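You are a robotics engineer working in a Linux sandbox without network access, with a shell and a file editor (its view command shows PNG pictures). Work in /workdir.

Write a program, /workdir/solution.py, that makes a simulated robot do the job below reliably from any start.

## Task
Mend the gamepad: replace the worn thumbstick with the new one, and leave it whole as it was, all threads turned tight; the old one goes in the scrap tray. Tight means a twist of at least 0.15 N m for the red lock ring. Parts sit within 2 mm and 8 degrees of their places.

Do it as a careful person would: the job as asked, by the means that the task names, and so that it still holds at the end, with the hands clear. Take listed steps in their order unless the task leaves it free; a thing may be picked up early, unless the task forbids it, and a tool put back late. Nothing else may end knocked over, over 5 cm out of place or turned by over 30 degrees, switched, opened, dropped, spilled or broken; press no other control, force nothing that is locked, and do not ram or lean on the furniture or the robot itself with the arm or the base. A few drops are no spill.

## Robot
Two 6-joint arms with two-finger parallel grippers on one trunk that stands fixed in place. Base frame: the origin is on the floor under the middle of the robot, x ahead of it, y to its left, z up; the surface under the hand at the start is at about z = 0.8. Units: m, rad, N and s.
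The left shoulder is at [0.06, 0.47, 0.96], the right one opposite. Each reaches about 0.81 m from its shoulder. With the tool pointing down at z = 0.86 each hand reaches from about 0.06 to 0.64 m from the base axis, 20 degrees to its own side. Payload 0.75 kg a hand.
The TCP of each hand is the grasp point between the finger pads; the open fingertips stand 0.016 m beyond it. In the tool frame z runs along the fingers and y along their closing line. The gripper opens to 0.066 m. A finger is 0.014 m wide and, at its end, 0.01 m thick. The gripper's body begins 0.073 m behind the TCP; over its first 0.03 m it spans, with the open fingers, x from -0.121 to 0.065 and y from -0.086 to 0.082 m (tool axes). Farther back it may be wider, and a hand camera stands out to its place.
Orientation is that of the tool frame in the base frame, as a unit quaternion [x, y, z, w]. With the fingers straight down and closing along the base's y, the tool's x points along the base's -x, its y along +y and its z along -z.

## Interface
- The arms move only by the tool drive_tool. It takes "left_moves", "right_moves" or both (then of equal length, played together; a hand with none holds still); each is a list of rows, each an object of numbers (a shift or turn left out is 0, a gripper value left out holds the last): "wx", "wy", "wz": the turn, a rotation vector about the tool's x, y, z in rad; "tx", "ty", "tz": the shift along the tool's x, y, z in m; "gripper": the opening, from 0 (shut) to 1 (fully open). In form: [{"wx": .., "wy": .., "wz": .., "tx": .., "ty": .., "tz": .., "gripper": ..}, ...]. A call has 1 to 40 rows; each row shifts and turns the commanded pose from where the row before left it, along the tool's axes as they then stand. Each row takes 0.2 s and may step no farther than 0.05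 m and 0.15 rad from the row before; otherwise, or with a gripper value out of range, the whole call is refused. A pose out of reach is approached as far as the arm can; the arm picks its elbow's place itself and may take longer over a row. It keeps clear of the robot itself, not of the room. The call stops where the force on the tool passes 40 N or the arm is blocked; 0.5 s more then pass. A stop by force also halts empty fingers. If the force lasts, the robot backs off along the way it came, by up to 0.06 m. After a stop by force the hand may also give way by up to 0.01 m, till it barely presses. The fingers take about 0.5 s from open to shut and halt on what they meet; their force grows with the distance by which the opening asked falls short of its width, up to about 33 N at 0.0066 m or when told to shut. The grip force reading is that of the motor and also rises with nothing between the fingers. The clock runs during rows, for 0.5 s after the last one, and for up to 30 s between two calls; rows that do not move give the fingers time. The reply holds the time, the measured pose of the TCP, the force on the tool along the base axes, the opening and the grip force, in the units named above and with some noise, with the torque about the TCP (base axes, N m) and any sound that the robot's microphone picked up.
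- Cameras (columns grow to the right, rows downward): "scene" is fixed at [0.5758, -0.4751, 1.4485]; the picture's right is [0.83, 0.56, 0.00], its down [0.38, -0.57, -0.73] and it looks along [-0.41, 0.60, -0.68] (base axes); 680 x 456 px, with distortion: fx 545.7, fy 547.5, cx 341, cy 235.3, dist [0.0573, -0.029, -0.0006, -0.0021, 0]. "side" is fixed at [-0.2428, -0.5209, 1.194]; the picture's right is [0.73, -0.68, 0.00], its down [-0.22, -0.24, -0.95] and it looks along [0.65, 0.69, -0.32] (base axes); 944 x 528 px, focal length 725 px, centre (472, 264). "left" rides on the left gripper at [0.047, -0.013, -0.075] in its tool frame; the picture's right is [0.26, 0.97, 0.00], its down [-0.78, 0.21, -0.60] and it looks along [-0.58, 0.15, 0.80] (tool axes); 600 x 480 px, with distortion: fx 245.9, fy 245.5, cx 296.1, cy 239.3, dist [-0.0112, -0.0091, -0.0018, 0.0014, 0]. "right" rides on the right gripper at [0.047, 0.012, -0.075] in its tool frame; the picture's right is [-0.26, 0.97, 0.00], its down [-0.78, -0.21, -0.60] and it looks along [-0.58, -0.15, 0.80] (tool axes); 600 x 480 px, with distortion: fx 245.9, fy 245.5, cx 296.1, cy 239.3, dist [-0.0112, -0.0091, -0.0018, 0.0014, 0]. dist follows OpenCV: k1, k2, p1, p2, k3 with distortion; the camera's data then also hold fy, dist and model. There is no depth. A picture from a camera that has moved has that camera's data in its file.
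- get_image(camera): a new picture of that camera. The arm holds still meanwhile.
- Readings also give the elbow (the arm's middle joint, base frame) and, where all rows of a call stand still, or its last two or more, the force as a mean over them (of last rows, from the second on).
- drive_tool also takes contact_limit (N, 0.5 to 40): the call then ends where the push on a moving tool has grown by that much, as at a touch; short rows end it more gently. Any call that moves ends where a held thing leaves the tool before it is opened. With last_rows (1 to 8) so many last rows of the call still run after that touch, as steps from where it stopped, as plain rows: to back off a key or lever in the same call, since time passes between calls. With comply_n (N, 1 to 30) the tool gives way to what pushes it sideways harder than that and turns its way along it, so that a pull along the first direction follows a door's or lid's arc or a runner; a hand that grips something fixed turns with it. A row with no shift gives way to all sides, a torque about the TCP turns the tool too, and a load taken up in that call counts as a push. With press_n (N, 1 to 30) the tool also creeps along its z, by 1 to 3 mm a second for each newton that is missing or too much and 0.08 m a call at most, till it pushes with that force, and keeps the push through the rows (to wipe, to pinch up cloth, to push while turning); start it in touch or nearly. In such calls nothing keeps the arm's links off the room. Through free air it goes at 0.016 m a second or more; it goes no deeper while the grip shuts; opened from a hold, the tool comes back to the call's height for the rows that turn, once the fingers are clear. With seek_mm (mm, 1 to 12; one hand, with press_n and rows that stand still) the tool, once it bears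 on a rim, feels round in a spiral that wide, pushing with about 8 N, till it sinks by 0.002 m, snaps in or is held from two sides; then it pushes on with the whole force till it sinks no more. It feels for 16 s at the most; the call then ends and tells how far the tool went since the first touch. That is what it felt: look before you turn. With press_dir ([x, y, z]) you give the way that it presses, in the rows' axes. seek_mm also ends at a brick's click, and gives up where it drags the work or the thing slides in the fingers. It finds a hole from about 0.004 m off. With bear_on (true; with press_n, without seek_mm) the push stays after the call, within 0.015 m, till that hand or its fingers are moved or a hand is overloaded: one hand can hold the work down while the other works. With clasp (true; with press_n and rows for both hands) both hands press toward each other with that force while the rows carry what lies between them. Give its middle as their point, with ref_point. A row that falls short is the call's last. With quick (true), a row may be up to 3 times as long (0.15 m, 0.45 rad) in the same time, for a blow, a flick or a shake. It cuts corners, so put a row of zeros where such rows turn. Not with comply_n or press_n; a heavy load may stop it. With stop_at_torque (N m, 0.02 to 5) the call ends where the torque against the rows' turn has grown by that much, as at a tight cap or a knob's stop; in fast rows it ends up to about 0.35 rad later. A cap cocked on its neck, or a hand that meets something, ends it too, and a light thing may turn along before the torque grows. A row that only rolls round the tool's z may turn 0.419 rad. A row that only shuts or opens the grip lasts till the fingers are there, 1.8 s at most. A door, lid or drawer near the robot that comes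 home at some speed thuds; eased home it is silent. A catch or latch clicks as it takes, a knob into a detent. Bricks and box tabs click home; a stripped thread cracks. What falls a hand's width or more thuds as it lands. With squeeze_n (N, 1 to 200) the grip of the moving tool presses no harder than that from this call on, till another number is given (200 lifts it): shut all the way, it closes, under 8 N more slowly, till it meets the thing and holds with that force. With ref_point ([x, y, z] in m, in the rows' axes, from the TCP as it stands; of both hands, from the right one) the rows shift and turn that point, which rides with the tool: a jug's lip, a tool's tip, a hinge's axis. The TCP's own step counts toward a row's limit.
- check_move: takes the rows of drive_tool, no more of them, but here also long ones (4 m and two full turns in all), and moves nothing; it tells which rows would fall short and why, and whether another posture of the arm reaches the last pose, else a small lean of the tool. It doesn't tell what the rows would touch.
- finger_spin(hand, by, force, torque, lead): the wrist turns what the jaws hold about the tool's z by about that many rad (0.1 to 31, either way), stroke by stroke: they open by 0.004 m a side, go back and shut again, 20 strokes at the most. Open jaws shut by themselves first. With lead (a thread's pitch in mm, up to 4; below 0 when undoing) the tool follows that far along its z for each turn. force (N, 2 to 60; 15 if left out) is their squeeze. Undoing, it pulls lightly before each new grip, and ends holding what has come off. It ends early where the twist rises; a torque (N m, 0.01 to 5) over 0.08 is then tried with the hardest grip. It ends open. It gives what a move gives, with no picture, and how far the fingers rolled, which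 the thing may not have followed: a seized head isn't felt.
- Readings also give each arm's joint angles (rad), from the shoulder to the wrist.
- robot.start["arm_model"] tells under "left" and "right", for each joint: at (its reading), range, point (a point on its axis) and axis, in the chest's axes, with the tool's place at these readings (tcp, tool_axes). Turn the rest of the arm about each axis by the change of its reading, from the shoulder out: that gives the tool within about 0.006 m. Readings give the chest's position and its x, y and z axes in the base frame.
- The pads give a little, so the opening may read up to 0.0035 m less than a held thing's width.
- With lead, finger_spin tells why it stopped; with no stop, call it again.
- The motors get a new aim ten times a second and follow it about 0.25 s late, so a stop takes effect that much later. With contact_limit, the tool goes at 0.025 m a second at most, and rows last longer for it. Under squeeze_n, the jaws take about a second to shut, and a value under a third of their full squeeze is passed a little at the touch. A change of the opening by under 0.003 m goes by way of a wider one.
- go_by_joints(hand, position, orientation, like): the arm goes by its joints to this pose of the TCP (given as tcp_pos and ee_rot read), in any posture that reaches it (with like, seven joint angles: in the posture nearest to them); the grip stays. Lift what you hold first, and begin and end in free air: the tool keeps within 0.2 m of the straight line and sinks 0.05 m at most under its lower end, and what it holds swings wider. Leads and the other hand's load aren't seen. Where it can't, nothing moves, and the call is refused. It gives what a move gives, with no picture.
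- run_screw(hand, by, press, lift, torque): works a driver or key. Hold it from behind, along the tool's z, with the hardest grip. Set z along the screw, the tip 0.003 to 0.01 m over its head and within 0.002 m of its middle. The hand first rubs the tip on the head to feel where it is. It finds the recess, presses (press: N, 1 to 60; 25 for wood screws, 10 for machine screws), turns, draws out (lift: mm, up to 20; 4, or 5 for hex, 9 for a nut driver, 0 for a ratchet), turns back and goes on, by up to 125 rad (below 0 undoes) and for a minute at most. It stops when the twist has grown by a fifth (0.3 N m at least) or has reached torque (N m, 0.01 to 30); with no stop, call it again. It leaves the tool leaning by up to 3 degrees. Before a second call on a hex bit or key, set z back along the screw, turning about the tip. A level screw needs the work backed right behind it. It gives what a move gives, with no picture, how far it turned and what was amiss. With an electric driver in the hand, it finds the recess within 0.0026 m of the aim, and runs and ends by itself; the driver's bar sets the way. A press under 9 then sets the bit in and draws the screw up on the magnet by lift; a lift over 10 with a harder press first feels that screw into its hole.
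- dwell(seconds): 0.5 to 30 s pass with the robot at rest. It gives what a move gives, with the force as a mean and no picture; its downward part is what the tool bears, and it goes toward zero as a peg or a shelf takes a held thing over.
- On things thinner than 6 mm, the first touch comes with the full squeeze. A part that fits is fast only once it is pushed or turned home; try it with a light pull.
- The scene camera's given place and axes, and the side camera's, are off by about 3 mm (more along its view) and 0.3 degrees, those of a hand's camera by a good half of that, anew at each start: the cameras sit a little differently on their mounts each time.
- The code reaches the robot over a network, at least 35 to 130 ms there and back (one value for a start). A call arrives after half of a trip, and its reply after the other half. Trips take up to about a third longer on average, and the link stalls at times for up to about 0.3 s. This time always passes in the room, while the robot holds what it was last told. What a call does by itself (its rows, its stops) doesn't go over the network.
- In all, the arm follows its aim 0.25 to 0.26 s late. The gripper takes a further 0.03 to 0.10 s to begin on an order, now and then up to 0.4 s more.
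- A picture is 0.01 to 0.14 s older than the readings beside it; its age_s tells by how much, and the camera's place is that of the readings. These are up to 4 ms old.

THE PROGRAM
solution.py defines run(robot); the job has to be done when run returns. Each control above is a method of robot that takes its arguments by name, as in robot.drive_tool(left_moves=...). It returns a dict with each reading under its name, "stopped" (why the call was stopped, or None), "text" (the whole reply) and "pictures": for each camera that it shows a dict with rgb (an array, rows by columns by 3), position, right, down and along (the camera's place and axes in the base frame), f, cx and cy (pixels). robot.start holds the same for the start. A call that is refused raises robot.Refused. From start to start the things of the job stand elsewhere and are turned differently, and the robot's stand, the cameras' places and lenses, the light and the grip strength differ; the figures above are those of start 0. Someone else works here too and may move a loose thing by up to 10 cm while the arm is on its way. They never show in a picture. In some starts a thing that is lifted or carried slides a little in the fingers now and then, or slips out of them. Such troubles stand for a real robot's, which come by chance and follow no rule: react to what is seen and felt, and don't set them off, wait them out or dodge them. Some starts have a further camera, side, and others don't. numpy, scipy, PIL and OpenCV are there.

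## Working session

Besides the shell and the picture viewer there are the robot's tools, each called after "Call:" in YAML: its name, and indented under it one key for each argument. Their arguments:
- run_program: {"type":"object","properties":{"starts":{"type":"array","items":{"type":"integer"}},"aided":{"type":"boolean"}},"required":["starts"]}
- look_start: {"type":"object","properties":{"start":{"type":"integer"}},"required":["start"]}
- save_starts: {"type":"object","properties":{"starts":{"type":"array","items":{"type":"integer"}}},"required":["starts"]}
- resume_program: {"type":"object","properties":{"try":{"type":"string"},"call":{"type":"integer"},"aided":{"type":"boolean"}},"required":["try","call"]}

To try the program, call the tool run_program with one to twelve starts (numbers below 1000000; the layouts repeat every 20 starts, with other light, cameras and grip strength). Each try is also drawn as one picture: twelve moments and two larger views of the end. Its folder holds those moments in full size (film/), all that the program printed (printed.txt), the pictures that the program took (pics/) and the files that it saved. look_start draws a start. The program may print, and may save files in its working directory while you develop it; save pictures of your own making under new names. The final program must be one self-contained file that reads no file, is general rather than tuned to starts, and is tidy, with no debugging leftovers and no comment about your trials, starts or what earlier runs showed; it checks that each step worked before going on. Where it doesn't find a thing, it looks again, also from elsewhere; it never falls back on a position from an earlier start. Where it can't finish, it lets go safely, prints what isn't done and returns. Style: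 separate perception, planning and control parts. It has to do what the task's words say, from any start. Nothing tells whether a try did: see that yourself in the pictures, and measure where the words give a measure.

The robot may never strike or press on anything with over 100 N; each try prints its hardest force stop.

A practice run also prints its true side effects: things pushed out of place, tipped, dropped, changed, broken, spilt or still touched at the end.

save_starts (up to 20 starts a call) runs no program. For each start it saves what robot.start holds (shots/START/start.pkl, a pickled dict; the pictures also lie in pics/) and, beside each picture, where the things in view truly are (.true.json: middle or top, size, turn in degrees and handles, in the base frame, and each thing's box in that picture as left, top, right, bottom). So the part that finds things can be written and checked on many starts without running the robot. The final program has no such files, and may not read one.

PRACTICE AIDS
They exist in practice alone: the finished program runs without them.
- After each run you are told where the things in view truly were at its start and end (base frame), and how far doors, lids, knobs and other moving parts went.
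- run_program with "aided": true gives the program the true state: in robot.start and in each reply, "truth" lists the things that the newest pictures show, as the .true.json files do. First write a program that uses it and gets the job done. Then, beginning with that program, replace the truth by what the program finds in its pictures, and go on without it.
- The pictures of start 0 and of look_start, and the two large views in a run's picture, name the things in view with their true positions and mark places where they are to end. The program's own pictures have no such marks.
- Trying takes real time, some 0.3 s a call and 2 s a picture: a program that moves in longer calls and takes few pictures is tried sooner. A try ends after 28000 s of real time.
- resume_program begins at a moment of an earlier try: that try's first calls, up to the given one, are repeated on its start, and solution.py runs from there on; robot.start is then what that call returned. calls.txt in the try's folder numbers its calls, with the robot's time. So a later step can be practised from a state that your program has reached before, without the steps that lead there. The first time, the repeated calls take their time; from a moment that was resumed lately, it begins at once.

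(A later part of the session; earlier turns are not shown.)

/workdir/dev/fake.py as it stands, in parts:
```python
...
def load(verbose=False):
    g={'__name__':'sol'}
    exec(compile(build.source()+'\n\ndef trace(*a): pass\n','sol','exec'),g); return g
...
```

```bash
cd /workdir; cat src/f_bench.py
```

```text
# ======================================================================================
# Keeping track of the table
# ======================================================================================

TABLE_HEIGHT = 800.0
# From where each hand surveys the table: a point, the camera's bearing and elevation, the distance.
STATIONS = {
    "left": [((0, 80, 0), 90, 70, 230), ((0, 40, 0), 180, 70, 270), ((30, 40, 0), 0, 75, 270), ((10, -30, 0), -90, 70, 190)],
    "right": [((0, -40, 0), -120, 60, 190), ((0, -150, 0), 180, 70, 270), ((0, -170, 0), -90, 75, 240), ((0, -130, 0), 0, 75, 270)]}


class Bench:
    """What is known of the things on the table, and the looking that keeps it true."""

    def __init__(self, rig):
        self.rig = rig
        self.cover, self.ring, self.worn, self.new = make_parts()
        self.pad, self.tray, self.block, self.card = make_furniture(self.cover)
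        self.fixture = fixture_solids(), np.eye(4)
        self.mounted, self.loose = [self.worn, self.ring, self.cover], [self.card, self.tray, self.new, self.block]

    def bodies(self, without=None):
        known = [self.pad] + [thing for thing in self.loose if not thing.lost]
        return [self.fixture] + [thing.body for thing in known if thing is not without]

    def furnish(self, without=None):
        """Brings the room up to date. The gamepad goes in a little low, since fingers work right over it."""
        bodies = [thing.body for thing in self.loose if not (thing.lost or thing is without or self.rig.holder(thing))]
        self.rig.room.furnish([self.fixture, (self.pad.solids, raised(self.pad.pose, -4)), *bodies])

    def mount(self, part):
        """From now on a part counts as a piece of the gamepad."""
        self.loose.remove(part)
        self.mounted.append(part)
        self.assemble()

    def unmount(self, part):
        if part in self.mounted:
            self.mounted.remove(part)
            self.loose.append(part)
            part.pose, part.lost = self.pad.pose @ part.seat, False
            self.assemble()

    def assemble(self):
        self.pad.solids = shell_solids() + inner_solids() + [solid for part in self.mounted for solid in part.seated_solids()]

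    def offset(self, part):
        """A part's distance from the axis of its seat, its height over the seat and its tilt."""
        local = inv(self.pad.pose @ part.seat) @ part.pose
        shift = place(local, part.middle) - part.middle
        return norm(shift[:2]), shift[2], slant(local)

    def is_at_seat(self, part):
        aside, height, tilt = self.offset(part)
        return aside < 5 and height < 10 and tilt < 15 * DEG

    def rests_at_seat(self, part):
        return part.seat is not None and not part.lost and not self.rig.holder(part) and self.is_at_seat(part)

    # ---- the first look round

    def first_pictures(self):
        """The pictures of the start and, if those won't do, new ones with the arms out of the way."""
        pictures = self.rig.robot.start["pictures"]
        names = [name for name in ("scene", "side", "left", "right") if name in pictures]
        yield from (pictures[name] for name in names)
        for arm in self.rig.arms:
            arm.park()
        yield from (self.rig.robot.get_image(camera=name)["pictures"][name] for name in names)

    def locate_pad(self):
        """Finds the gamepad and lays the world frame under it; returns the view that showed it."""
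        pad = self.pad
        for picture in self.first_pictures():
            view = View(picture, camera_pose(picture))
            pose = next(search([view], pad, np.array([400, 60, TABLE_HEIGHT]), pad.cue.stances, pad.cue.span))[1]
            found = fit([view], pad.solids, pose, (10, 10, 3, 0.01, 0.01, 0.2))
            if found.quality > 0.5:
                base = inv(frame(found.pose[:3, 3]) @ turn(Z, heading(found.pose)))
                for arm in self.rig.arms:
                    arm.linkage.base = base
                view.pose, pad.lost = base @ view.pose, False
                return view
        raise Trouble("the gamepad was not found")

    def calibrate(self, arm):
        """Looks at the gamepad from the arm's stations to learn where the arm truly is; returns the views."""
        pad, shots, sightings = self.pad, [], []
        for station in STATIONS[arm.side]:
            view, pose = self.look(arm, *station), np.eye(4)
            if len(sightings) < 2:
                pose = next(search([view], pad, np.zeros(3), turn(Z, np.array([-0.12, 0, 0.12])), (48, 48, 0)))[1]
            found = settle_fit([view], pad.solids, pose, (15, 15, 15, 0.1, 0.1, 0.1), reach=10)
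            shots.append((view, arm.q))
            if found.quality > CLEAR_FIT:
                sightings.append((arm.q, inv(found.pose) @ arm.pose))
                arm.linkage.calibrate(sightings)
                trace("note", arm.side, "pad", found.quality, untwist(found.pose) * np.repeat([1, 1e3], 3))
        if len(sightings) < 2:
            raise Trouble(f"the {arm.side} hand did not see the gamepad")
        for view, q in shots:
            view.pose = arm.linkage.pose(q) @ arm.mount
            view.balance()
        arm.gains = np.median([view.gains * np.ones(3) for view, q in shots], 0)
        return [view for view, q in shots]

    def discover_all(self, views):
        """Looks for each loose thing in the views; one that another hid gets a second chance."""
        for thing in 2 * self.loose:
            plugged = thing is self.block and not self.new.lost and slant(self.new.pose) < 0.1 and self.new.pose[Z, 3] > 2
            under_stick = frame(self.new.pose[:3, 3] * (1, 1, 0)) @ turn(Z, heading(self.new.pose))
            if thing.lost:
                self.discover(views, thing, np.zeros(3), 330, [under_stick] * bool(plugged))
        return not any(thing.lost for thing in self.loose)

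    def look_round(self):
        first = self.locate_pad()
        first.balance()
        views = [first] + self.calibrate(self.rig.right) + self.calibrate(self.rig.left)
        self.assemble()
        if not self.discover_all(views):
            views += self.tour()
            self.discover_all(views)
        for thing in (self.tray, self.new):
            if thing.lost:
                raise Trouble(f"the {thing.name} was not found")
        room = self.rig.room
        room.chart(bare_table(views, room.floor), self.bodies(), room.TALL if self.card.lost else room.SHORT)
        self.furnish()

    # ---- keeping track

    def approach(self, arm, point, bearing, elevation, distance):
        """Brings a hand's camera to where it sees a point from about the given direction."""
        self.rig.other(arm).park()
        if not arm.thing:
            arm.set_opening(FULL_OPENING)
        extra = np.repeat([0, 30, 60, 100], len(tool_poses(point)))
        poses = np.tile(tool_poses(point), (4, 1, 1)) @ frame(-(distance + extra)[:, None] * UP)
        toward = place(poses, arm.mount[:3, 3]) - point
        wish = place(turn(Z, bearing * DEG) @ turn(Y, -elevation * DEG), (1, 0, 0))
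        off = np.arccos(np.clip(toward @ wish / norm(toward, axis=1), -1, 1))
        arm.travel(poses[arm.choose(poses, 2 * off + extra / 60, arm.opening, 10)])

    def look(self, arm, *station):
        self.approach(arm, *station)
        return arm.photograph()

    def tour(self):
        """Views of the whole table from other places than the first ones."""
        return [self.look(arm, point, bearing + 45, elevation, distance - 40)
                for arm in self.rig.arms for point, bearing, elevation, distance in STATIONS[arm.side]]

    def nearest(self, point):
        """The arm whose shoulder is nearest to a point."""
        return min(self.rig.arms, key=lambda arm: norm(place(arm.linkage.base, arm.linkage.root[:3, 3]) - point))

    def discover(self, views, thing, centre, reach, guesses=()):
        pose = find(views, thing, centre, reach, self.bodies(thing), guesses)
        if pose is not None:
            reversed_ = thing is self.cover and pose[:3, X] @ thing.pose[:3, X] < 0
            thing.pose, thing.lost = pose @ turn(Z, np.pi * reversed_), False
        return pose is not None

    def seek(self, thing):
        """Looks for a lost thing about its last place, then all over the table."""
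        centre = thing.pose[:3, 3] * (1, 1, 0)
        over_seat = thing.seat is not None and self.offset(thing)[0] < 15
        guesses = [thing.pose] + ([raised(self.pad.pose @ thing.seat, 2)] if over_seat else [])
        views = [self.look(self.nearest(centre), centre, bearing, 65, 140) for bearing in (90, 180, -90)]
        if not (self.discover(views, thing, centre, 140, guesses) or self.discover(views + self.tour(), thing, np.zeros(3), 330)):
            raise Trouble(f"the {thing.name} was not found")
        self.furnish()

    def sight(self, arm, *things):
        """Takes a picture and finds in it anew what the hand holds and the given things."""
        if arm.slipped:
            raise Trouble(f"the {arm.thing.name} has slipped out of the fingers")
        view = arm.photograph()
        if arm.thing:
            arm.thing.pose = arm.pose @ arm.held
            pose = refit(view, arm.thing, (3, 1, 3, 0.03, 0.12, 0.06), arm.pose @ frame(FINGERTIP), self.bodies(arm.thing))
            if pose is not None:
                arm.thing.pose, arm.held = pose, inv(arm.pose) @ pose
        for thing in things:
            spread = (3, 3, 2, 0.02, 0.02, 0.06) if thing in (self.pad, self.tray) else (3, 3, 2, 0.04, 0.04, 0.15)
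            pose = refit(view, thing, spread, frame(place(thing.pose, thing.middle)), self.bodies(thing))
            if pose is None:
                thing.lost = True
                raise Trouble(f"the {thing.name} is not seen where it was")
            riders = [part for part in self.loose if thing is self.pad and self.rests_at_seat(part)]
            for part in riders:
                part.pose = pose @ inv(thing.pose) @ part.pose
            thing.pose = pose
        return view

    def tray_is_filled(self):
        """Looks into the scrap tray, if need be from a second side."""
        centre = self.tray.pose[:3, 3]
        arm = self.nearest(centre)
        for bearing in (180, 90):
            self.approach(arm, centre, bearing, 80, 130)
            area = dull_area(self.sight(arm, self.tray), self.tray)
            trace("note", "tray area", area)
            if area > 120:
                return True
        return False
```

```bash
cd /workdir; cat src/g_skills.py
```

```text
# ======================================================================================
# Skills: what the hands can do, guided by their cameras
# ======================================================================================

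# How a thing is brought down: the heights over its place at which it enters something narrow, how
# closely it is lined up there, the height it is steered to, and the one under which it has arrived.
Descent = namedtuple("Descent", "gates within aim arrived")
ONTO_TABLE = Descent((10.0,), 2.0, -10.0, 13.0)
HOVER = 2.7
DITHER = np.vstack([np.zeros((2, 3)), place(turn(Z, 2 * circle(5)), (0.9, 0, 0))])
ACROSS = np.array([np.pi, -np.pi]) / 2        # the spins with which the fingers close along a thing's x
STICK_LEANS = (0, 15, 30, 45, 55, 75, 90, 105, 120)
CAP_GRIPS = leaning_grips(STICK_WIDTH, circle(4), STICK_LEANS[:5], 36.0, 8.0, 0.0)
BODY_GRIPS = leaning_grips(STICK_WIDTH, circle(4), STICK_LEANS, 17.0, 0.0, 0.0, lift=3.7)     # these stay over the well's rim
ROUGH_GRIPS = joined(BODY_GRIPS, leaning_grips(STICK_WIDTH, circle(4), STICK_LEANS, 14.5, 0.0, 0.2),
                     leaning_grips(STICK_WIDTH, circle(4), STICK_LEANS, 12.0, -2.0, 0.4),
                     leaning_grips(STICK_WIDTH, circle(8), STICK_LEANS, 36.5, 3.0, 1.0))
SEATED_COVER_GRIPS = upright_grips(2 * COVER_RADIUS, ACROSS, 4.5)
COVER_GRIPS = joined(SEATED_COVER_GRIPS, leaning_grips(2 * COVER_RADIUS, ACROSS, (20, 38), 7.5, 3.0, 2.0))
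COVER_RIM_GRIPS = rim_grips([turn(Z, end) @ frame((*WELL, 0)) @ turn(Z, way * DEG) for end in circle(2) for way in range(-90, 91, 45)],
                            COVER_RADIUS, COVER_HEIGHT)
RING_GRIPS = joined(upright_grips(2 * RING_RADIUS, circle(12), 3.0), leaning_grips(2 * RING_RADIUS, circle(12), (20, 38), 5.8, 2.5, 2.0))
RING_RIM_GRIPS = rim_grips(turn(Z, circle(12)), RING_RADIUS, RING_HEIGHT)
STROKE = 96 * DEG         # as far as the fingers can go round the ring without meeting the trackball's retainer
RING_SPARE = 8.0
THREAD_TURNS = 2.1
TIGHT = 0.25              # N m, with a margin over what is asked


class Skills:
    def __init__(self, bench):
        self.bench, self.rig, self.pad, self.ring = bench, bench.rig, bench.pad, bench.ring
        self.wound, self.resisting = THREAD_TURNS, False      # the ring's turns on its thread, and whether it ran up
        self.blocked = []                                     # poses of the hand that the fingers could not get to

    @property
    def worker(self):
        """The arm that does what needs an upright hand over the thumbstick's well."""
        return self.bench.nearest(place(self.pad.pose, (*WELL, 0)))

    def grips(self, thing, to_seat=False):
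        """The sets of grips for a thing: to set it in, to take it off its seat, or else just to move it."""
        if thing is self.ring:
            setting, taking, moving = [RING_GRIPS], [RING_GRIPS], [RING_GRIPS, RING_RIM_GRIPS]
        elif thing is self.bench.cover:
            setting, taking, moving = [COVER_GRIPS], [SEATED_COVER_GRIPS], [COVER_GRIPS, COVER_RIM_GRIPS]
        else:
            setting, taking, moving = [BODY_GRIPS], [CAP_GRIPS], [ROUGH_GRIPS]
        return setting if to_seat else taking if self.bench.rests_at_seat(thing) else moving

    # ---- picking up

    def plan(self, thing, places, costs, surcharges, to_seat=False):
        """The arm, the set of grips and the number in it that best suit both where a thing is and the places it may go to.

        surcharges holds for each arm a further cost of its grips. Only to move a thing aside may the fingers brush others.
        """
        least_bend, offers = FIRM_BEND if to_seat else LEAST_BEND, []
        self.bench.furnish(thing)
        for (arm, surcharge), grips in product(surcharges.items(), self.grips(thing, to_seat)):
            takes, opening = thing.pose @ grips.poses, grips.width + SPARE
            own = arm.rating(takes, opening, -2 if self.bench.rests_at_seat(thing) else 0)
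            if not to_seat:
                own = np.minimum(own, 6 + arm.rating(takes, opening, -4))
            own += grips.costs + surcharge + 5 * repeats(takes, self.blocked)
            for number in np.argsort(own)[:min(10, np.isfinite(own).sum())]:
                puts = places @ grips.poses[number]
                cost = arm.cheapest(puts, costs + own[number], takes[number], opening, -2, least_bend, alone=True)[0]
                offers.append((cost + arm.detour(takes[number], arm.pose), arm, grips, number))
        self.bench.furnish()
        cost, arm, grips, number = min(offers, key=lambda offer: offer[0], default=(np.inf, None, None, None))
        if np.isinf(cost):
            raise Awkward(f"no hand can take the {thing.name} to its place")
        trace("note", "plan", thing.name, arm.side, cost, grips.width, thing.pose @ grips.poses[number])
        return arm, grips, number

    def take_hold(self, arm, thing, pose, width, spare=SPARE):
        """Brings the open fingers down to a pose about a thing, looking twice on the way, and shuts them."""
        watched, grip = self.pad if self.bench.rests_at_seat(thing) else thing, inv(thing.pose) @ pose
        arm.set_opening(FULL_OPENING if watched is thing else width + spare)
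        arm.travel(arm.above(pose, 35))
        self.bench.sight(arm, watched)
        arm.settle(raised(thing.pose @ grip, 22), 1.5)
        self.bench.sight(arm, watched)
        pose = thing.pose @ grip
        arm.set_opening(width + spare)
        arm.settle(raised(pose, 12), 1.0)
        if not arm.steer(pose) and arm.miss(pose)[Z] < -2:
            self.blocked.append(pose)
            arm.rise()
            raise Awkward(f"something is in the way of the fingers at the {thing.name}")
        self.close_on(arm, thing, pose, width)

    @staticmethod
    def close_on(arm, thing, pose, width):
        """Shuts the fingers at a pose; a thing that they span gives way along their closing line."""
        arm.settle(pose, 0.8, 2)
        arm.grip(thing, width)
        if width > RIM_WIDTH:
            arm.held[Y, 3] -= place(arm.held, thing.middle)[Y]
        trace("truth", thing.name)

    def fetch(self, thing, places, costs, to_seat=False):
        """The arm that holds a thing, after picking it up if need be."""
        arm = self.rig.holder(thing)
        if arm is None:
            arm, grips, number = self.plan(thing, places, costs, dict.fromkeys(self.rig.arms, 0.0), to_seat)
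            self.rig.other(arm).park()
            self.take_hold(arm, thing, thing.pose @ grips.poses[number], grips.width)
            self.bench.furnish()
            arm.line(raised(arm.pose, 20), pace=3)
            arm.rise()
        return arm

    def draw_out(self, arm, clear):
        """Lifts the held part off its seat, and on until it is so high; tells whether it left the gamepad behind."""
        part, start, pad_at_rest = arm.thing, arm.pose, self.pad.pose

        def measure():
            self.bench.sight(arm, self.pad)
            trace("note", "drawn", self.bench.offset(part)[1], "pad lifted", (self.pad.pose - pad_at_rest)[Z, 3])
            return self.bench.offset(part)[1], (self.pad.pose - pad_at_rest)[Z, 3] > 2.5

        def over_seat(level):
            return frame(place(self.pad.pose @ part.seat, level * UP), part.pose[:3, :3]) @ inv(arm.held)

        part.pose = arm.pose @ arm.held
        loosened = raised(start, np.clip(7.5 - self.bench.offset(part)[1], 2, 7))
        for pull in (1, 10):
            arm.line(loosened, force=pull, pace=2)
            height, pad_lifted = measure()
            if height > 5.5 or pad_lifted:
                break
        for _ in range(4):
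            if 5 < height < clear - 2 and not pad_lifted:
                arm.settle(over_seat(height), 0.6, 2)
                arm.steer(over_seat(clear), way=1)
                height, pad_lifted = measure()
        if height < clear - 2 or pad_lifted:
            arm.line(start, force=0, pace=2)
            self.pad.pose = pad_at_rest
            return False
        self.bench.furnish()
        return True

    def help_for(self, puller, part, stances):
        """For each grip on a part, the costs of the stances in which the other hand could hold the gamepad down."""
        helper, grips = self.rig.other(puller), self.grips(part)[0]
        takes, poses = part.pose @ grips.poses, self.pad.pose @ stances
        costs = helper.effort(raised(poses, -15)) / 2
        within = np.isfinite(costs)
        table = np.full((len(takes), len(poses)), np.inf)
        if within.any():
            costs[within] += helper.tightness(poses[within], 0, -4, alone=True)
            for row, take in zip(table, takes):
                if np.isfinite(puller.effort(take)):
                    row[within] = costs[within] + crowding(take, grips.width + SPARE, poses[within])
        return table

    def hold_down(self, arm, stance):
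        """Leans on the gamepad's shell with the shut fingers."""
        trace("note", "hold", arm.side, stance)
        arm.set_opening(FULL_OPENING)
        arm.travel(arm.above(self.pad.pose @ stance))
        self.bench.sight(arm, self.pad)
        arm.set_opening(0)
        arm.press(self.pad.pose @ stance, 12)

    def pull_off(self, part, hold_points, places, costs, clear):
        """One hand holds the gamepad down while the other pulls a part out of it."""
        self.bench.furnish()
        stances = holding_stances(hold_points)
        helps = {arm: self.help_for(arm, part, stances) for arm in self.rig.arms}
        puller, grips, number = self.plan(part, places, costs, {arm: table.min(1) for arm, table in helps.items()})
        helper = self.rig.other(puller)
        puller.park()
        self.hold_down(helper, stances[helps[puller][number].argmin()])
        try:
            self.take_hold(puller, part, part.pose @ grips.poses[number], grips.width)
            if not self.draw_out(puller, clear):
                puller.release()
                raise Trouble(f"the {part.name} did not come free")
        finally:
            helper.line(raised(backed(helper.pose, 12), 8), pace=4)
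            helper.line(raised(backed(helper.pose, 50), 10))
            helper.park()
        puller.rise()

    # ---- putting down

    def line_up(self, arm, goal, gate, within, watched):
        """Hovers over a gate, looking and correcting until the held thing would pass it."""
        for _ in range(5):
            arm.settle(frame(HOVER * arm.arc) @ goal(gate), within, pace=6)
            self.bench.sight(arm, *watched)
            trace("note", "aside", arm.aside(goal(gate)), arm.miss(goal(gate))[Z])
            if norm(arm.aside(goal(gate))) < 1.2 * within:
                break
        trace("truth", arm.thing.name)

    def put(self, arm, base, places, costs, descent):
        """Brings the held thing down at the best of some places, given on a base or else on the table."""
        watched, shift, height = [base] if base else [], np.zeros(3), np.inf

        def goal(level):
            return frame(shift + level * UP) @ (base.pose if base else np.eye(4)) @ places @ inv(arm.held)

        self.bench.sight(arm)
        self.bench.furnish()
        if not base:    # fingers that stand out under the thing meet the table before it does
            drops = np.clip(-place(goal(0), hand_points(arm.opening + SPARE))[..., Z].min(-1), 0, 12)
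            places, costs = frame(drops[:, None] * UP) @ places, costs + drops / 4
        places = places[arm.choose(goal(descent.arrived if base else 1.0), costs, arm.opening + SPARE, -2)]
        arm.travel(arm.above(goal(0), descent.gates[0] + 13))
        self.bench.sight(arm, *watched)
        for shift in DITHER:
            for gate, below in zip(descent.gates, [gate + HOVER for gate in descent.gates[1:]] + [descent.aim]):
                if gate < height + 3:
                    self.line_up(arm, goal, gate, descent.within, watched)
                    if not arm.steer(frame(-2 * arm.arc) @ goal(gate), by_shoulder=True):
                        break
                if not arm.steer(goal(below)):
                    break
            self.bench.sight(arm, *watched)
            height = -arm.miss(goal(0))[Z]
            trace("note", "put", arm.thing.name, "height", height, arm.miss(goal(0)))
            trace("truth", arm.thing.name)
            if height < descent.arrived:
                return
        raise Awkward(f"the {arm.thing.name} stuck {height:.0f} mm over its place")

    @staticmethod
    def let_go(arm, lift=22):
        arm.release()
        arm.line(raised(arm.pose, lift), pace=6)

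    def table_places(self, thing):
        """Free places on the table, with costs that tell how well the thing could get from there to its seat."""
        self.bench.furnish(thing)
        places, costs = self.rig.room.free_places(thing)
        grips = self.grips(thing, to_seat=True)[0]
        opening = grips.width + SPARE
        seats, onward = raised(self.pad.pose @ thing.seat, 7) @ turn(Z, circle(4)), np.full(len(places), 12.0)
        for arm, (grip, cost) in product(self.rig.arms, zip(grips.poses, grips.costs)):
            at_seat = cost + arm.rating(seats @ grip, opening, -2, FIRM_BEND).min()
            open_ = onward > at_seat + 0.2
            onward[open_] = np.minimum(onward[open_], at_seat + arm.rating(places[open_] @ grip, opening, 2, ceiling=onward[open_] - at_seat))
        toppling = (slant(places) < 0.1) * (len(thing.rests) > 1)
        return places, costs + onward / 2 + toppling

    def set_aside(self, thing):
        """Lays a thing on a free part of the table."""
        places, costs = self.table_places(thing)
        arm = self.fetch(thing, places, costs)
        self.put(arm, None, places, costs, ONTO_TABLE)
        self.let_go(arm)
        self.bench.sight(arm, thing)
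        self.bench.furnish()
        trace("truth", thing.name)
        arm.rise()

    def set_in(self, part, spins, descent):
        """Brings a part down on its seat, turned by one of spins(held), and lets go of it there."""
        try:
            seats = raised(self.pad.pose @ part.seat @ turn(Z, spins(np.eye(4))), descent.arrived)
            arm = self.fetch(part, seats, 0.0, to_seat=True)
            self.put(arm, self.pad, part.seat @ turn(Z, spins(arm.held)), 0.0, descent)
        except Awkward:
            for arm in self.rig.arms:
                arm.rise()
            self.set_aside(part)
            raise
        self.let_go(arm, 28)
        self.inspect(arm, part)
        arm.rise()
        if not self.bench.rests_at_seat(part):
            raise Trouble(f"the {part.name} did not stay on its seat")

    def inspect(self, arm, part):
        self.bench.sight(arm, self.pad, part)
        trace("note", "offset", *self.bench.offset(part))
        trace("truth", part.name)

    def push_home(self, part, point, force):
        """Presses on a point of a part with the shut fingers; returns the part's height over its seat."""
        arm = self.worker
        self.rig.other(arm).park()
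        stances = turn(Z, heading(self.pad.pose) + ACROSS) @ DOWN @ frame(-FINGERTIP)
        stance = stances[arm.choose(frame(place(part.pose, point) + 25 * UP) @ stances, 0.0, 0)]
        arm.set_opening(FULL_OPENING)
        arm.travel(arm.above(frame(place(part.pose, point)) @ stance, 20))
        self.inspect(arm, part)
        arm.set_opening(0)
        arm.press(frame(place(part.pose, point)) @ stance, force)
        part.pose = raised(part.pose, place(arm.pose, FINGERTIP)[Z] - place(part.pose, point)[Z])
        trace("note", "pressed", *self.bench.offset(part))
        arm.line(raised(arm.pose, 20))
        arm.set_opening(FULL_OPENING)
        self.inspect(arm, part)
        arm.rise()
        return self.bench.offset(part)[1]

    # ---- turning

    def turning_grip(self, part, spins, tip_height, angle):
        """Of some upright grips over a part's seat, the one from which the wrist has most room to turn by an angle."""
        poses = self.pad.pose @ part.seat @ upright_grips(0, spins, tip_height).poses
        return poses[abs(self.worker.wrist_at(poses) + angle / 2).argmin()]

    def quarter_turn(self, stick):
        """Turns a stick that stands in the well by its cap, till its next side faces the way that this one should."""
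        arm = self.worker
        angle = np.pi / 2 + wrapped(heading(inv(self.pad.pose) @ stick.pose), np.pi / 2)
        self.rig.other(arm).park()
        self.take_hold(arm, stick, self.turning_grip(stick, circle(4), self.bench.offset(stick)[1] + 30, angle), STICK_WIDTH)
        arm.roll(angle)
        self.let_go(arm, 25)
        self.inspect(arm, stick)
        arm.rise()

    def grip_ring(self, angle):
        """Takes hold of the seated ring where a stroke by an angle begins."""
        def start():
            return self.turning_grip(self.ring, ACROSS + angle / 2, 3.5, angle)

        arm = self.worker
        if norm((start() - arm.pose)[:3, 3]) > 8:
            self.rig.other(arm).park()
            self.take_hold(arm, self.ring, start(), RING_GRIPS.width, RING_SPARE)
        else:
            arm.roll(arm.wrist_at(start()) - arm.wrist)
            self.inspect(arm, self.ring)
            self.close_on(arm, self.ring, start(), RING_GRIPS.width)
        return arm

    def unscrew(self):
        """Undoes the ring until it must be free, then tries after each stroke whether it lifts off."""
        self.wound, self.resisting = np.clip(self.wound, 0, THREAD_TURNS), False
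        while self.wound > -1.5:
            arm = self.grip_ring(-STROKE)
            self.wound -= STROKE / TURN
            free = self.wound < -0.35
            arm.roll(-STROKE, force=2.0 * free)
            if free and self.draw_out(arm, 23):
                return arm.rise()
            arm.release(RING_SPARE)
        raise Trouble("the lock ring does not come off")

    def screw_on(self):
        """Turns the ring clockwise until it resists, then tries its twist with a fresh grip.

        Tells whether it is tight and home: a ring that resists before it has had its turns is cocked.
        """
        arm, tight = self.worker, False
        while not tight and self.wound < THREAD_TURNS + 2.2:
            start = self.grip_ring(STROKE).wrist
            if self.resisting:
                tight = self.resisting = arm.wring(TIGHT)
            else:
                self.resisting = not arm.rolls_freely(STROKE, -3.0)
            self.wound += (arm.wrist - start) / TURN
            trace("note", "wound", self.wound)
            trace("truth", self.ring.name)
            arm.release(RING_SPARE)
        arm.line(raised(arm.pose, 20), pace=6)
        self.inspect(arm, self.ring)
        arm.rise()
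        return tight and self.wound > THREAD_TURNS - 0.3 and self.bench.offset(self.ring)[1] < 1.5
```

```bash
cd /workdir; cat src/h_job.py; cat dev/build.py; cat dev/snap.sh
```

```text
# ======================================================================================
# The job
# ======================================================================================

STICK_DESCENT = Descent((12.4,), 0.5, 3.5, 9.0)           # the board enters the well
RING_DESCENT = Descent((18.4, 4.5), 0.6, 1.0, 4.0)        # the ring passes the stick's cap, then the well's wall
COVER_DESCENT = Descent((16.0, 8.5), 0.7, 0.0, 5.0)       # the cover passes the stick's cap, then the ring
INTO_TRAY = Descent((9.0,), 2.5, -3.0, 8.0)
TRIES = 9


class Job:
    """The steps of the repair card. Each goes on from whatever state an earlier try of it has left."""

    def __init__(self, robot):
        self.rig = Rig(robot)
        self.bench = bench = Bench(self.rig)
        self.hands = Skills(bench)
        self.pad, self.cover, self.ring, self.worn, self.new = bench.pad, bench.cover, bench.ring, bench.worn, bench.new

    def lay_aside(self, part):
        if self.rig.holder(part) or part.pose[Z, 3] > 8 or slant(part.pose) > 8 * DEG:
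            self.hands.set_aside(part)

    def remove_cover(self):
        self.bench.unmount(self.cover)
        if self.bench.rests_at_seat(self.cover):
            self.hands.pull_off(self.cover, HANDLES, *self.hands.table_places(self.cover), 20)
        self.lay_aside(self.cover)

    def remove_ring(self):
        self.bench.unmount(self.ring)
        if self.bench.rests_at_seat(self.ring):
            self.hands.unscrew()
        self.lay_aside(self.ring)

    def scrap_worn_stick(self):
        worn, tray = self.worn, self.bench.tray
        places, costs = tray_places(worn)
        in_tray = raised(tray.pose @ places, INTO_TRAY.arrived)
        self.bench.unmount(worn)
        if self.bench.rests_at_seat(worn):
            self.hands.pull_off(worn, WAIST + HANDLES[:1], in_tray, costs, 22)
        if not worn.lost:
            try:
                arm = self.hands.fetch(worn, in_tray, costs)
                self.hands.put(arm, tray, places, costs, INTO_TRAY)
            except Awkward:
                self.hands.set_aside(worn)
                raise
            self.hands.let_go(arm, 45)
            worn.lost = True
        if not self.bench.tray_is_filled():
            self.bench.seek(worn)
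            raise Trouble("the worn thumbstick is not in the tray")
        self.bench.loose.remove(worn)

    def plug_in_new_stick(self):
        """Which way the plug lies can't be seen from above: a stick that won't go in is given a quarter turn."""
        if not self.bench.rests_at_seat(self.new):
            self.hands.set_in(self.new, lambda held: circle(4), STICK_DESCENT)
        for number in range(4):
            if number:
                self.hands.quarter_turn(self.new)
            if self.hands.push_home(self.new, STICK_HEIGHT * UP, 16) < 2.5:
                return self.bench.mount(self.new)
        self.hands.set_aside(self.new)
        raise Trouble("the new thumbstick does not go into its socket")

    def screw_ring_tight(self):
        if not self.bench.rests_at_seat(self.ring):
            self.hands.wound = 0.0
            self.hands.set_in(self.ring, lambda held: ACROSS - heading(inv(held)), RING_DESCENT)
        if not self.hands.screw_on():
            self.hands.unscrew()
            raise Trouble("the lock ring did not run down its thread")
        self.bench.mount(self.ring)

    def press_cover_on(self):
        if not self.bench.rests_at_seat(self.cover):
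            self.rig.heard = ""
            self.hands.set_in(self.cover, lambda held: np.zeros(1), COVER_DESCENT)
        for force in (16, 24):
            seated = self.hands.push_home(self.cover, np.array([0, 2, COVER_HEIGHT]), force) < 1.5
            if seated and self.rig.latched:
                return self.bench.mount(self.cover)
        if not seated:
            self.hands.set_aside(self.cover)
        raise Trouble("the cover did not click home")

    # ---- the whole

    def free_hands(self):
        """After trouble: opens the hands, unless they carry something through the air, and lifts them."""
        for arm in self.rig.arms:
            thing = arm.thing
            if arm.parked and not thing:
                continue
            arm.relax()
            if thing:
                thing.pose, thing.lost = arm.pose @ arm.held, arm.slipped
            if not thing or thing.lost or self.bench.is_at_seat(thing):
                arm.release(RING_SPARE)
            arm.rise()

    def find_lost(self):
        for thing in (self.pad, self.bench.tray, self.cover, self.ring, self.new):
            if thing.lost and thing not in self.bench.mounted:
                self.bench.seek(thing)

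    def attempt(self, step):
        """Tries a step until it has worked; tells whether it has."""
        for number in range(TRIES):
            self.rig.leeway = np.clip(number - 1, 0, 4)
            try:
                if number:
                    self.free_hands()
                if step != self.bench.look_round:
                    self.find_lost()
                step()
                return True
            except Trouble as trouble:
                print(f"{title(step)}: {trouble}")
                trace("note", "TROUBLE", trouble)
        return False

    def leave(self):
        """Lays down whatever the hands still carry and takes them out of the way."""
        for arm in self.rig.arms:
            with suppress(Trouble):
                if arm.thing:
                    self.hands.set_aside(arm.thing)
            with suppress(Trouble):
                if arm.thing:
                    arm.steer(raised(arm.pose, -200))
                    arm.release()
                arm.rise()
                arm.park()

    def run(self):
        steps = [self.bench.look_round, self.remove_cover, self.remove_ring, self.scrap_worn_stick,
                 self.plug_in_new_stick, self.screw_ring_tight, self.press_cover_on]
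        while steps:
            trace("stage", steps[0].__name__)
            if not self.attempt(steps[0]):
                with suppress(Trouble):
                    self.free_hands()
                break
            steps.pop(0)
        trace("stage", "end")
        self.leave()
        print("Not done: " + ", ".join(map(title, steps)) + "." if steps else "The gamepad is mended.")


def title(step):
    return step.__name__.replace("_", " ")


def run(robot):
    job = Job(robot)
    trace("job", job)
    job.run()
import glob,re,sys,os
def source():
    return '\n\n'.join(open(f).read().strip()+'\n' for f in sorted(glob.glob('/workdir/src/[a-h]_*.py')))
def final():
    return ''.join(l for l in source().splitlines(True) if not re.match(r'\s*trace\(',l))
if __name__=='__main__':
    mode=sys.argv[1] if len(sys.argv)>1 else 'dev'
    open('/workdir/dev/prog.py','w').write(source()+'\n\ndef trace(*a,**k): pass\n')
    if mode=='final': open('/workdir/solution.py','w').write(final())
    if mode=='dev': open('/workdir/solution.py','w').write(source()+'\n\n'+open('/workdir/dev/hooks.py').read().replace('#OPTIONS',' ; '.join(sys.argv[2:])))
    if mode=='exp': open('/workdir/solution.py','w').write(source()+'\n\n'+open(sys.argv[2]).read()+'\n\n'+open('/workdir/dev/hooks.py').read().replace('#OPTIONS',' ; '.join(sys.argv[3:])))
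#!/bin/bash
# snap.sh NNN : dev build + snapshot of the source for replays
cd /workdir; python dev/build.py dev; rm -rf src_$1; cp -r src src_$1
python -c "import sys; sys.path.insert(0,'dev'); import build; open('dev/src$1.py','w').write(build.source())"; date
```

```bash
cd /workdir; python - <<'EOF'
import pickle
log = pickle.load(open('/workdir/runs/042_start207/log.pkl','rb'))
for n,kw,r in log[:8]:
    if isinstance(r,dict) and r.get('truth'):
        print(r['truth']); break
EOF
cat dev/hooks.py | head -80
```

```text
[{'name': 'new thumbstick', 'centre': [0.233, 0.085, 0.82], 'size': [0.021, 0.021, 0.04], 'yaw': 49.0, 'tilt': 0, 'foot_top_z': [0.8, 0.84]}, {'name': 'red lock ring', 'centre': [0.313, 0.171, 0.835], 'size': [0.045, 0.045, 0.008], 'yaw': -90.0, 'tilt': 0, 'foot_top_z': [0.831, 0.84]}, {'name': 'black oval cover', 'centre': [0.313, 0.145, 0.837], 'size': [0.104, 0.052, 0.011], 'yaw': -90.0, 'tilt': 0, 'foot_top_z': [0.831, 0.843]}, {'name': 'worn thumbstick', 'centre': [0.313, 0.171, 0.836], 'size': [0.021, 0.021, 0.04], 'yaw': -90.0, 'tilt': 0, 'foot_top_z': [0.816, 0.856]}, {'name': 'pad scrap', 'top': [0.282, -0.103, 0.804], 'size': [0.074, 0.069], 'yaw': -90.0}, {'name': 'spare part block', 'centre': [0.275, -0.007, 0.806], 'size': [0.05, 0.05, 0.012], 'yaw': -90.0, 'tilt': 0, 'foot_top_z': [0.8, 0.812]}, {'name': 'repair card', 'centre': [0.387, -0.072, 0.85], 'size': [0.18, 0.098, 0.101], 'yaw': -90.0, 'tilt': 0, 'foot_top_z': [0.8, 0.901]}, {'name': 'scrap tray', 'centre': [0.282, -0.103, 0.811], 'size': [0.08, 0.075, 0.022], 'yaw': -90.0, 'tilt': 0, 'foot_top_z': [0.8, 0.822]}, {'name': 'white gamepad', 'centre': [0.317, 0.145, 0.826], 'size': [0.166, 0.108, 0.042], 'yaw': -90.0, 'tilt': 0, 'foot_top_z': [0.805, 0.847]}, {'name': 'white trackball',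 'centre': [0.43, 0.261, 0.818], 'size': [0.028, 0.028, 0.028], 'yaw': -87.0, 'tilt': 0, 'foot_top_z': [0.804, 0.832]}, {'name': 'blue parts tray', 'centre': [0.43, 0.261, 0.808], 'size': [0.054, 0.054, 0.016], 'yaw': -87.0, 'tilt': 0, 'foot_top_z': [0.8, 0.816]}, {'name': 'steel parts dish', 'centre': [0.55, -0.08, 0.821], 'size': [0.15, 0.146, 0.042], 'yaw': -90.0, 'tilt': 0, 'foot_top_z': [0.8, 0.842]}, {'name': 'kitchen scale tare button', 'centre': [0.514, 0.385, 0.819], 'handles': [[0.514, 0.385, 0.821]], 'moves': 'slides', 'axis': [0.0, 0.0, -1.0], 'now': -0.0, 'shut_open': [0.0, 0.002]}, {'name': 'grey resin ball cup', 'centre': [0.62, 0.27, 0.806], 'size': [0.042, 0.041, 0.012], 'yaw': -90.0, 'tilt': 0, 'foot_top_z': [0.8, 0.812]}, {'name': 'white battery cell', 'centre': [0.629, 0.05, 0.807], 'size': [0.05, 0.014, 0.014], 'yaw': -90.0, 'tilt': 9, 'foot_top_z': [0.799, 0.815]}, {'name': 'cell tester key', 'centre': [0.638, 0.142, 0.818], 'handles': [[0.638, 0.142, 0.819]], 'moves': 'slides', 'axis': [0.0, 0.0, -1.0], 'now': -0.0, 'shut_open': [0.0, 0.002]}]
# ---- development hooks (not part of the final program)
import pickle as _pk, time as _tm, traceback as _tb, os as _os, glob as _gl
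REPLAY=None; UPTO=0; OFFLINE=False; STOP=None
#OPTIONS
np.set_printoptions(precision=1, suppress=True, linewidth=200)
_run=run
def _pack(r):
    r=dict(r)
    if r.get('pictures'): r['pictures']={k:dict(p,rgb=cv2.imencode('.png',p['rgb'])[1]) for k,p in r['pictures'].items()}
    return r
def _unpack(r):
    r=dict(r)
    if r.get('pictures'): r['pictures']={k:dict(p,rgb=cv2.imdecode(p['rgb'],1)) for k,p in r['pictures'].items()}
    return r
class EndOfLog(BaseException): pass
class Logged:
    def __init__(s,robot,old=None,upto=0):
        s.robot=robot; s.old=old; s.upto=upto; s.n=0; s.truth={}; s.warned=False
        s.Refused=robot.Refused if robot else type('Refused',(Exception,),{})
        s.start=_unpack(old[0][2]) if old else robot.start
        s.log=[('start',{},_pack(s.start))]; s.note(s.start)
    def note(s,r):
        for t in r.get('truth') or []: s.truth[t['name']]=t
        if 'left_tcp_pos' in r: s.last=r
    def __getattr__(s,name):
        def call(**kw):
            s.n+=1
            if s.old and s.n<=s.upto:
                if s.n>=len(s.old): raise EndOfLog()
                nm,okw,r=s.old[s.n]
                if nm!=name or (okw!=kw and not s.warned and not _same(okw,kw)):
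                    s.warned=True; _say('REPLAY DIFFERS at',s.n,nm,name)
                    if nm!=name: raise EndOfLog()
                r=_unpack(r)
            elif s.robot is None: raise EndOfLog()
            else: r=getattr(s.robot,name)(**kw)
            s.log.append((name,kw,_pack(r))); s.note(r)
            if r.get('heard'): _say('HEARD',r['heard'])
            return r
        return call
def _same(a,b):
    if isinstance(a,dict): return a.keys()==b.keys() and all(_same(a[k],b[k]) for k in a)
    if isinstance(a,list): return len(a)==len(b) and all(_same(x,y) for x,y in zip(a,b))
    return abs(a-b)<2e-5 if isinstance(a,float) else a==b
_L=None; _J=None; _OUT=None; _VIEWS=[]; _HOOK=None
def _fmt(x):
    if isinstance(x,(float,np.floating)): return f'{x:.2f}'
    if isinstance(x,np.ndarray) and x.shape==(4,4): return f'{x[:3,3]} h{heading(x)/DEG:.1f} s{slant(x)/DEG:.1f}'
    return str(x)
def _say(*a):
    print(_L.n,*map(_fmt,a),file=_OUT,flush=True)
def trace(kind,*a):
    global _J
    if _HOOK: _HOOK(kind,*a)
    if kind=='job': _J=a[0]
    elif kind=='view': a[0].n=_L.n; a[0].side=a[1].side; a[0].opening=a[1].opening; _VIEWS.append(a[0]) if OFFLINE else None; _say(' pic',a[1].side)
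    elif kind=='move':
        arm,force,stopped,goal=a; P=arm.pose; G=arm.linkage.pose(goal); r=_L.last
        _say('  ',arm.side[0],P[:3,3],f'h{wrapped(heading(P)-np.pi)/DEG:.0f} l{lean_of(P)/DEG:.0f}','err',P[:3,3]-G[:3,3],'' if force is None else f'push{force:.0f}','F',np.array(r[arm.side+'_ft_force']),f'op{arm.opening:.1f}',stopped or '')
    elif kind=='truth':
        t=_L.truth.get({'cover':'black oval cover','lock ring':'red lock ring','gamepad':'white gamepad'}.get(a[0],a[0])); c=_L.start.get('truth') and [x for x in _L.start['truth'] if x['name']=='black oval cover']
        if t and c: _say('TRUTH',a[0],(np.array(t['centre'])-np.r_[c[0]['centre'][:2],.8])*1e3,t['yaw']+90,t['tilt'])
    elif kind=='stage':
        _say('=====',*a)
        if STOP and a[0]==STOP: raise EndOfLog()
    else: _say(*a)
def run(robot):
    global _L,_OUT
    old=_pk.load(open(_gl.glob(f'/workdir/runs/{REPLAY}*/log.pkl')[0] if not REPLAY.endswith('.pkl') else REPLAY,'rb')) if REPLAY else None
    _L=Logged(robot,old,UPTO); _OUT=None if OFFLINE else open('trace.txt','w'); t0=_tm.time(); c0=_tm.process_time()
    try: _run(_L)
    except EndOfLog: pass
    except Exception:
        _tb.print_exc(); _tb.print_exc(file=_OUT) if _OUT else None
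    if not OFFLINE:
        _pk.dump(_L.log,open('log.pkl','wb')); print('calls',_L.n,'pics',sum(l[0]=='get_image' for l in _L.log),'real',round(_tm.time()-t0),'cpu',round(_tm.process_time()-c0),'sim',_L.last['t'])
```

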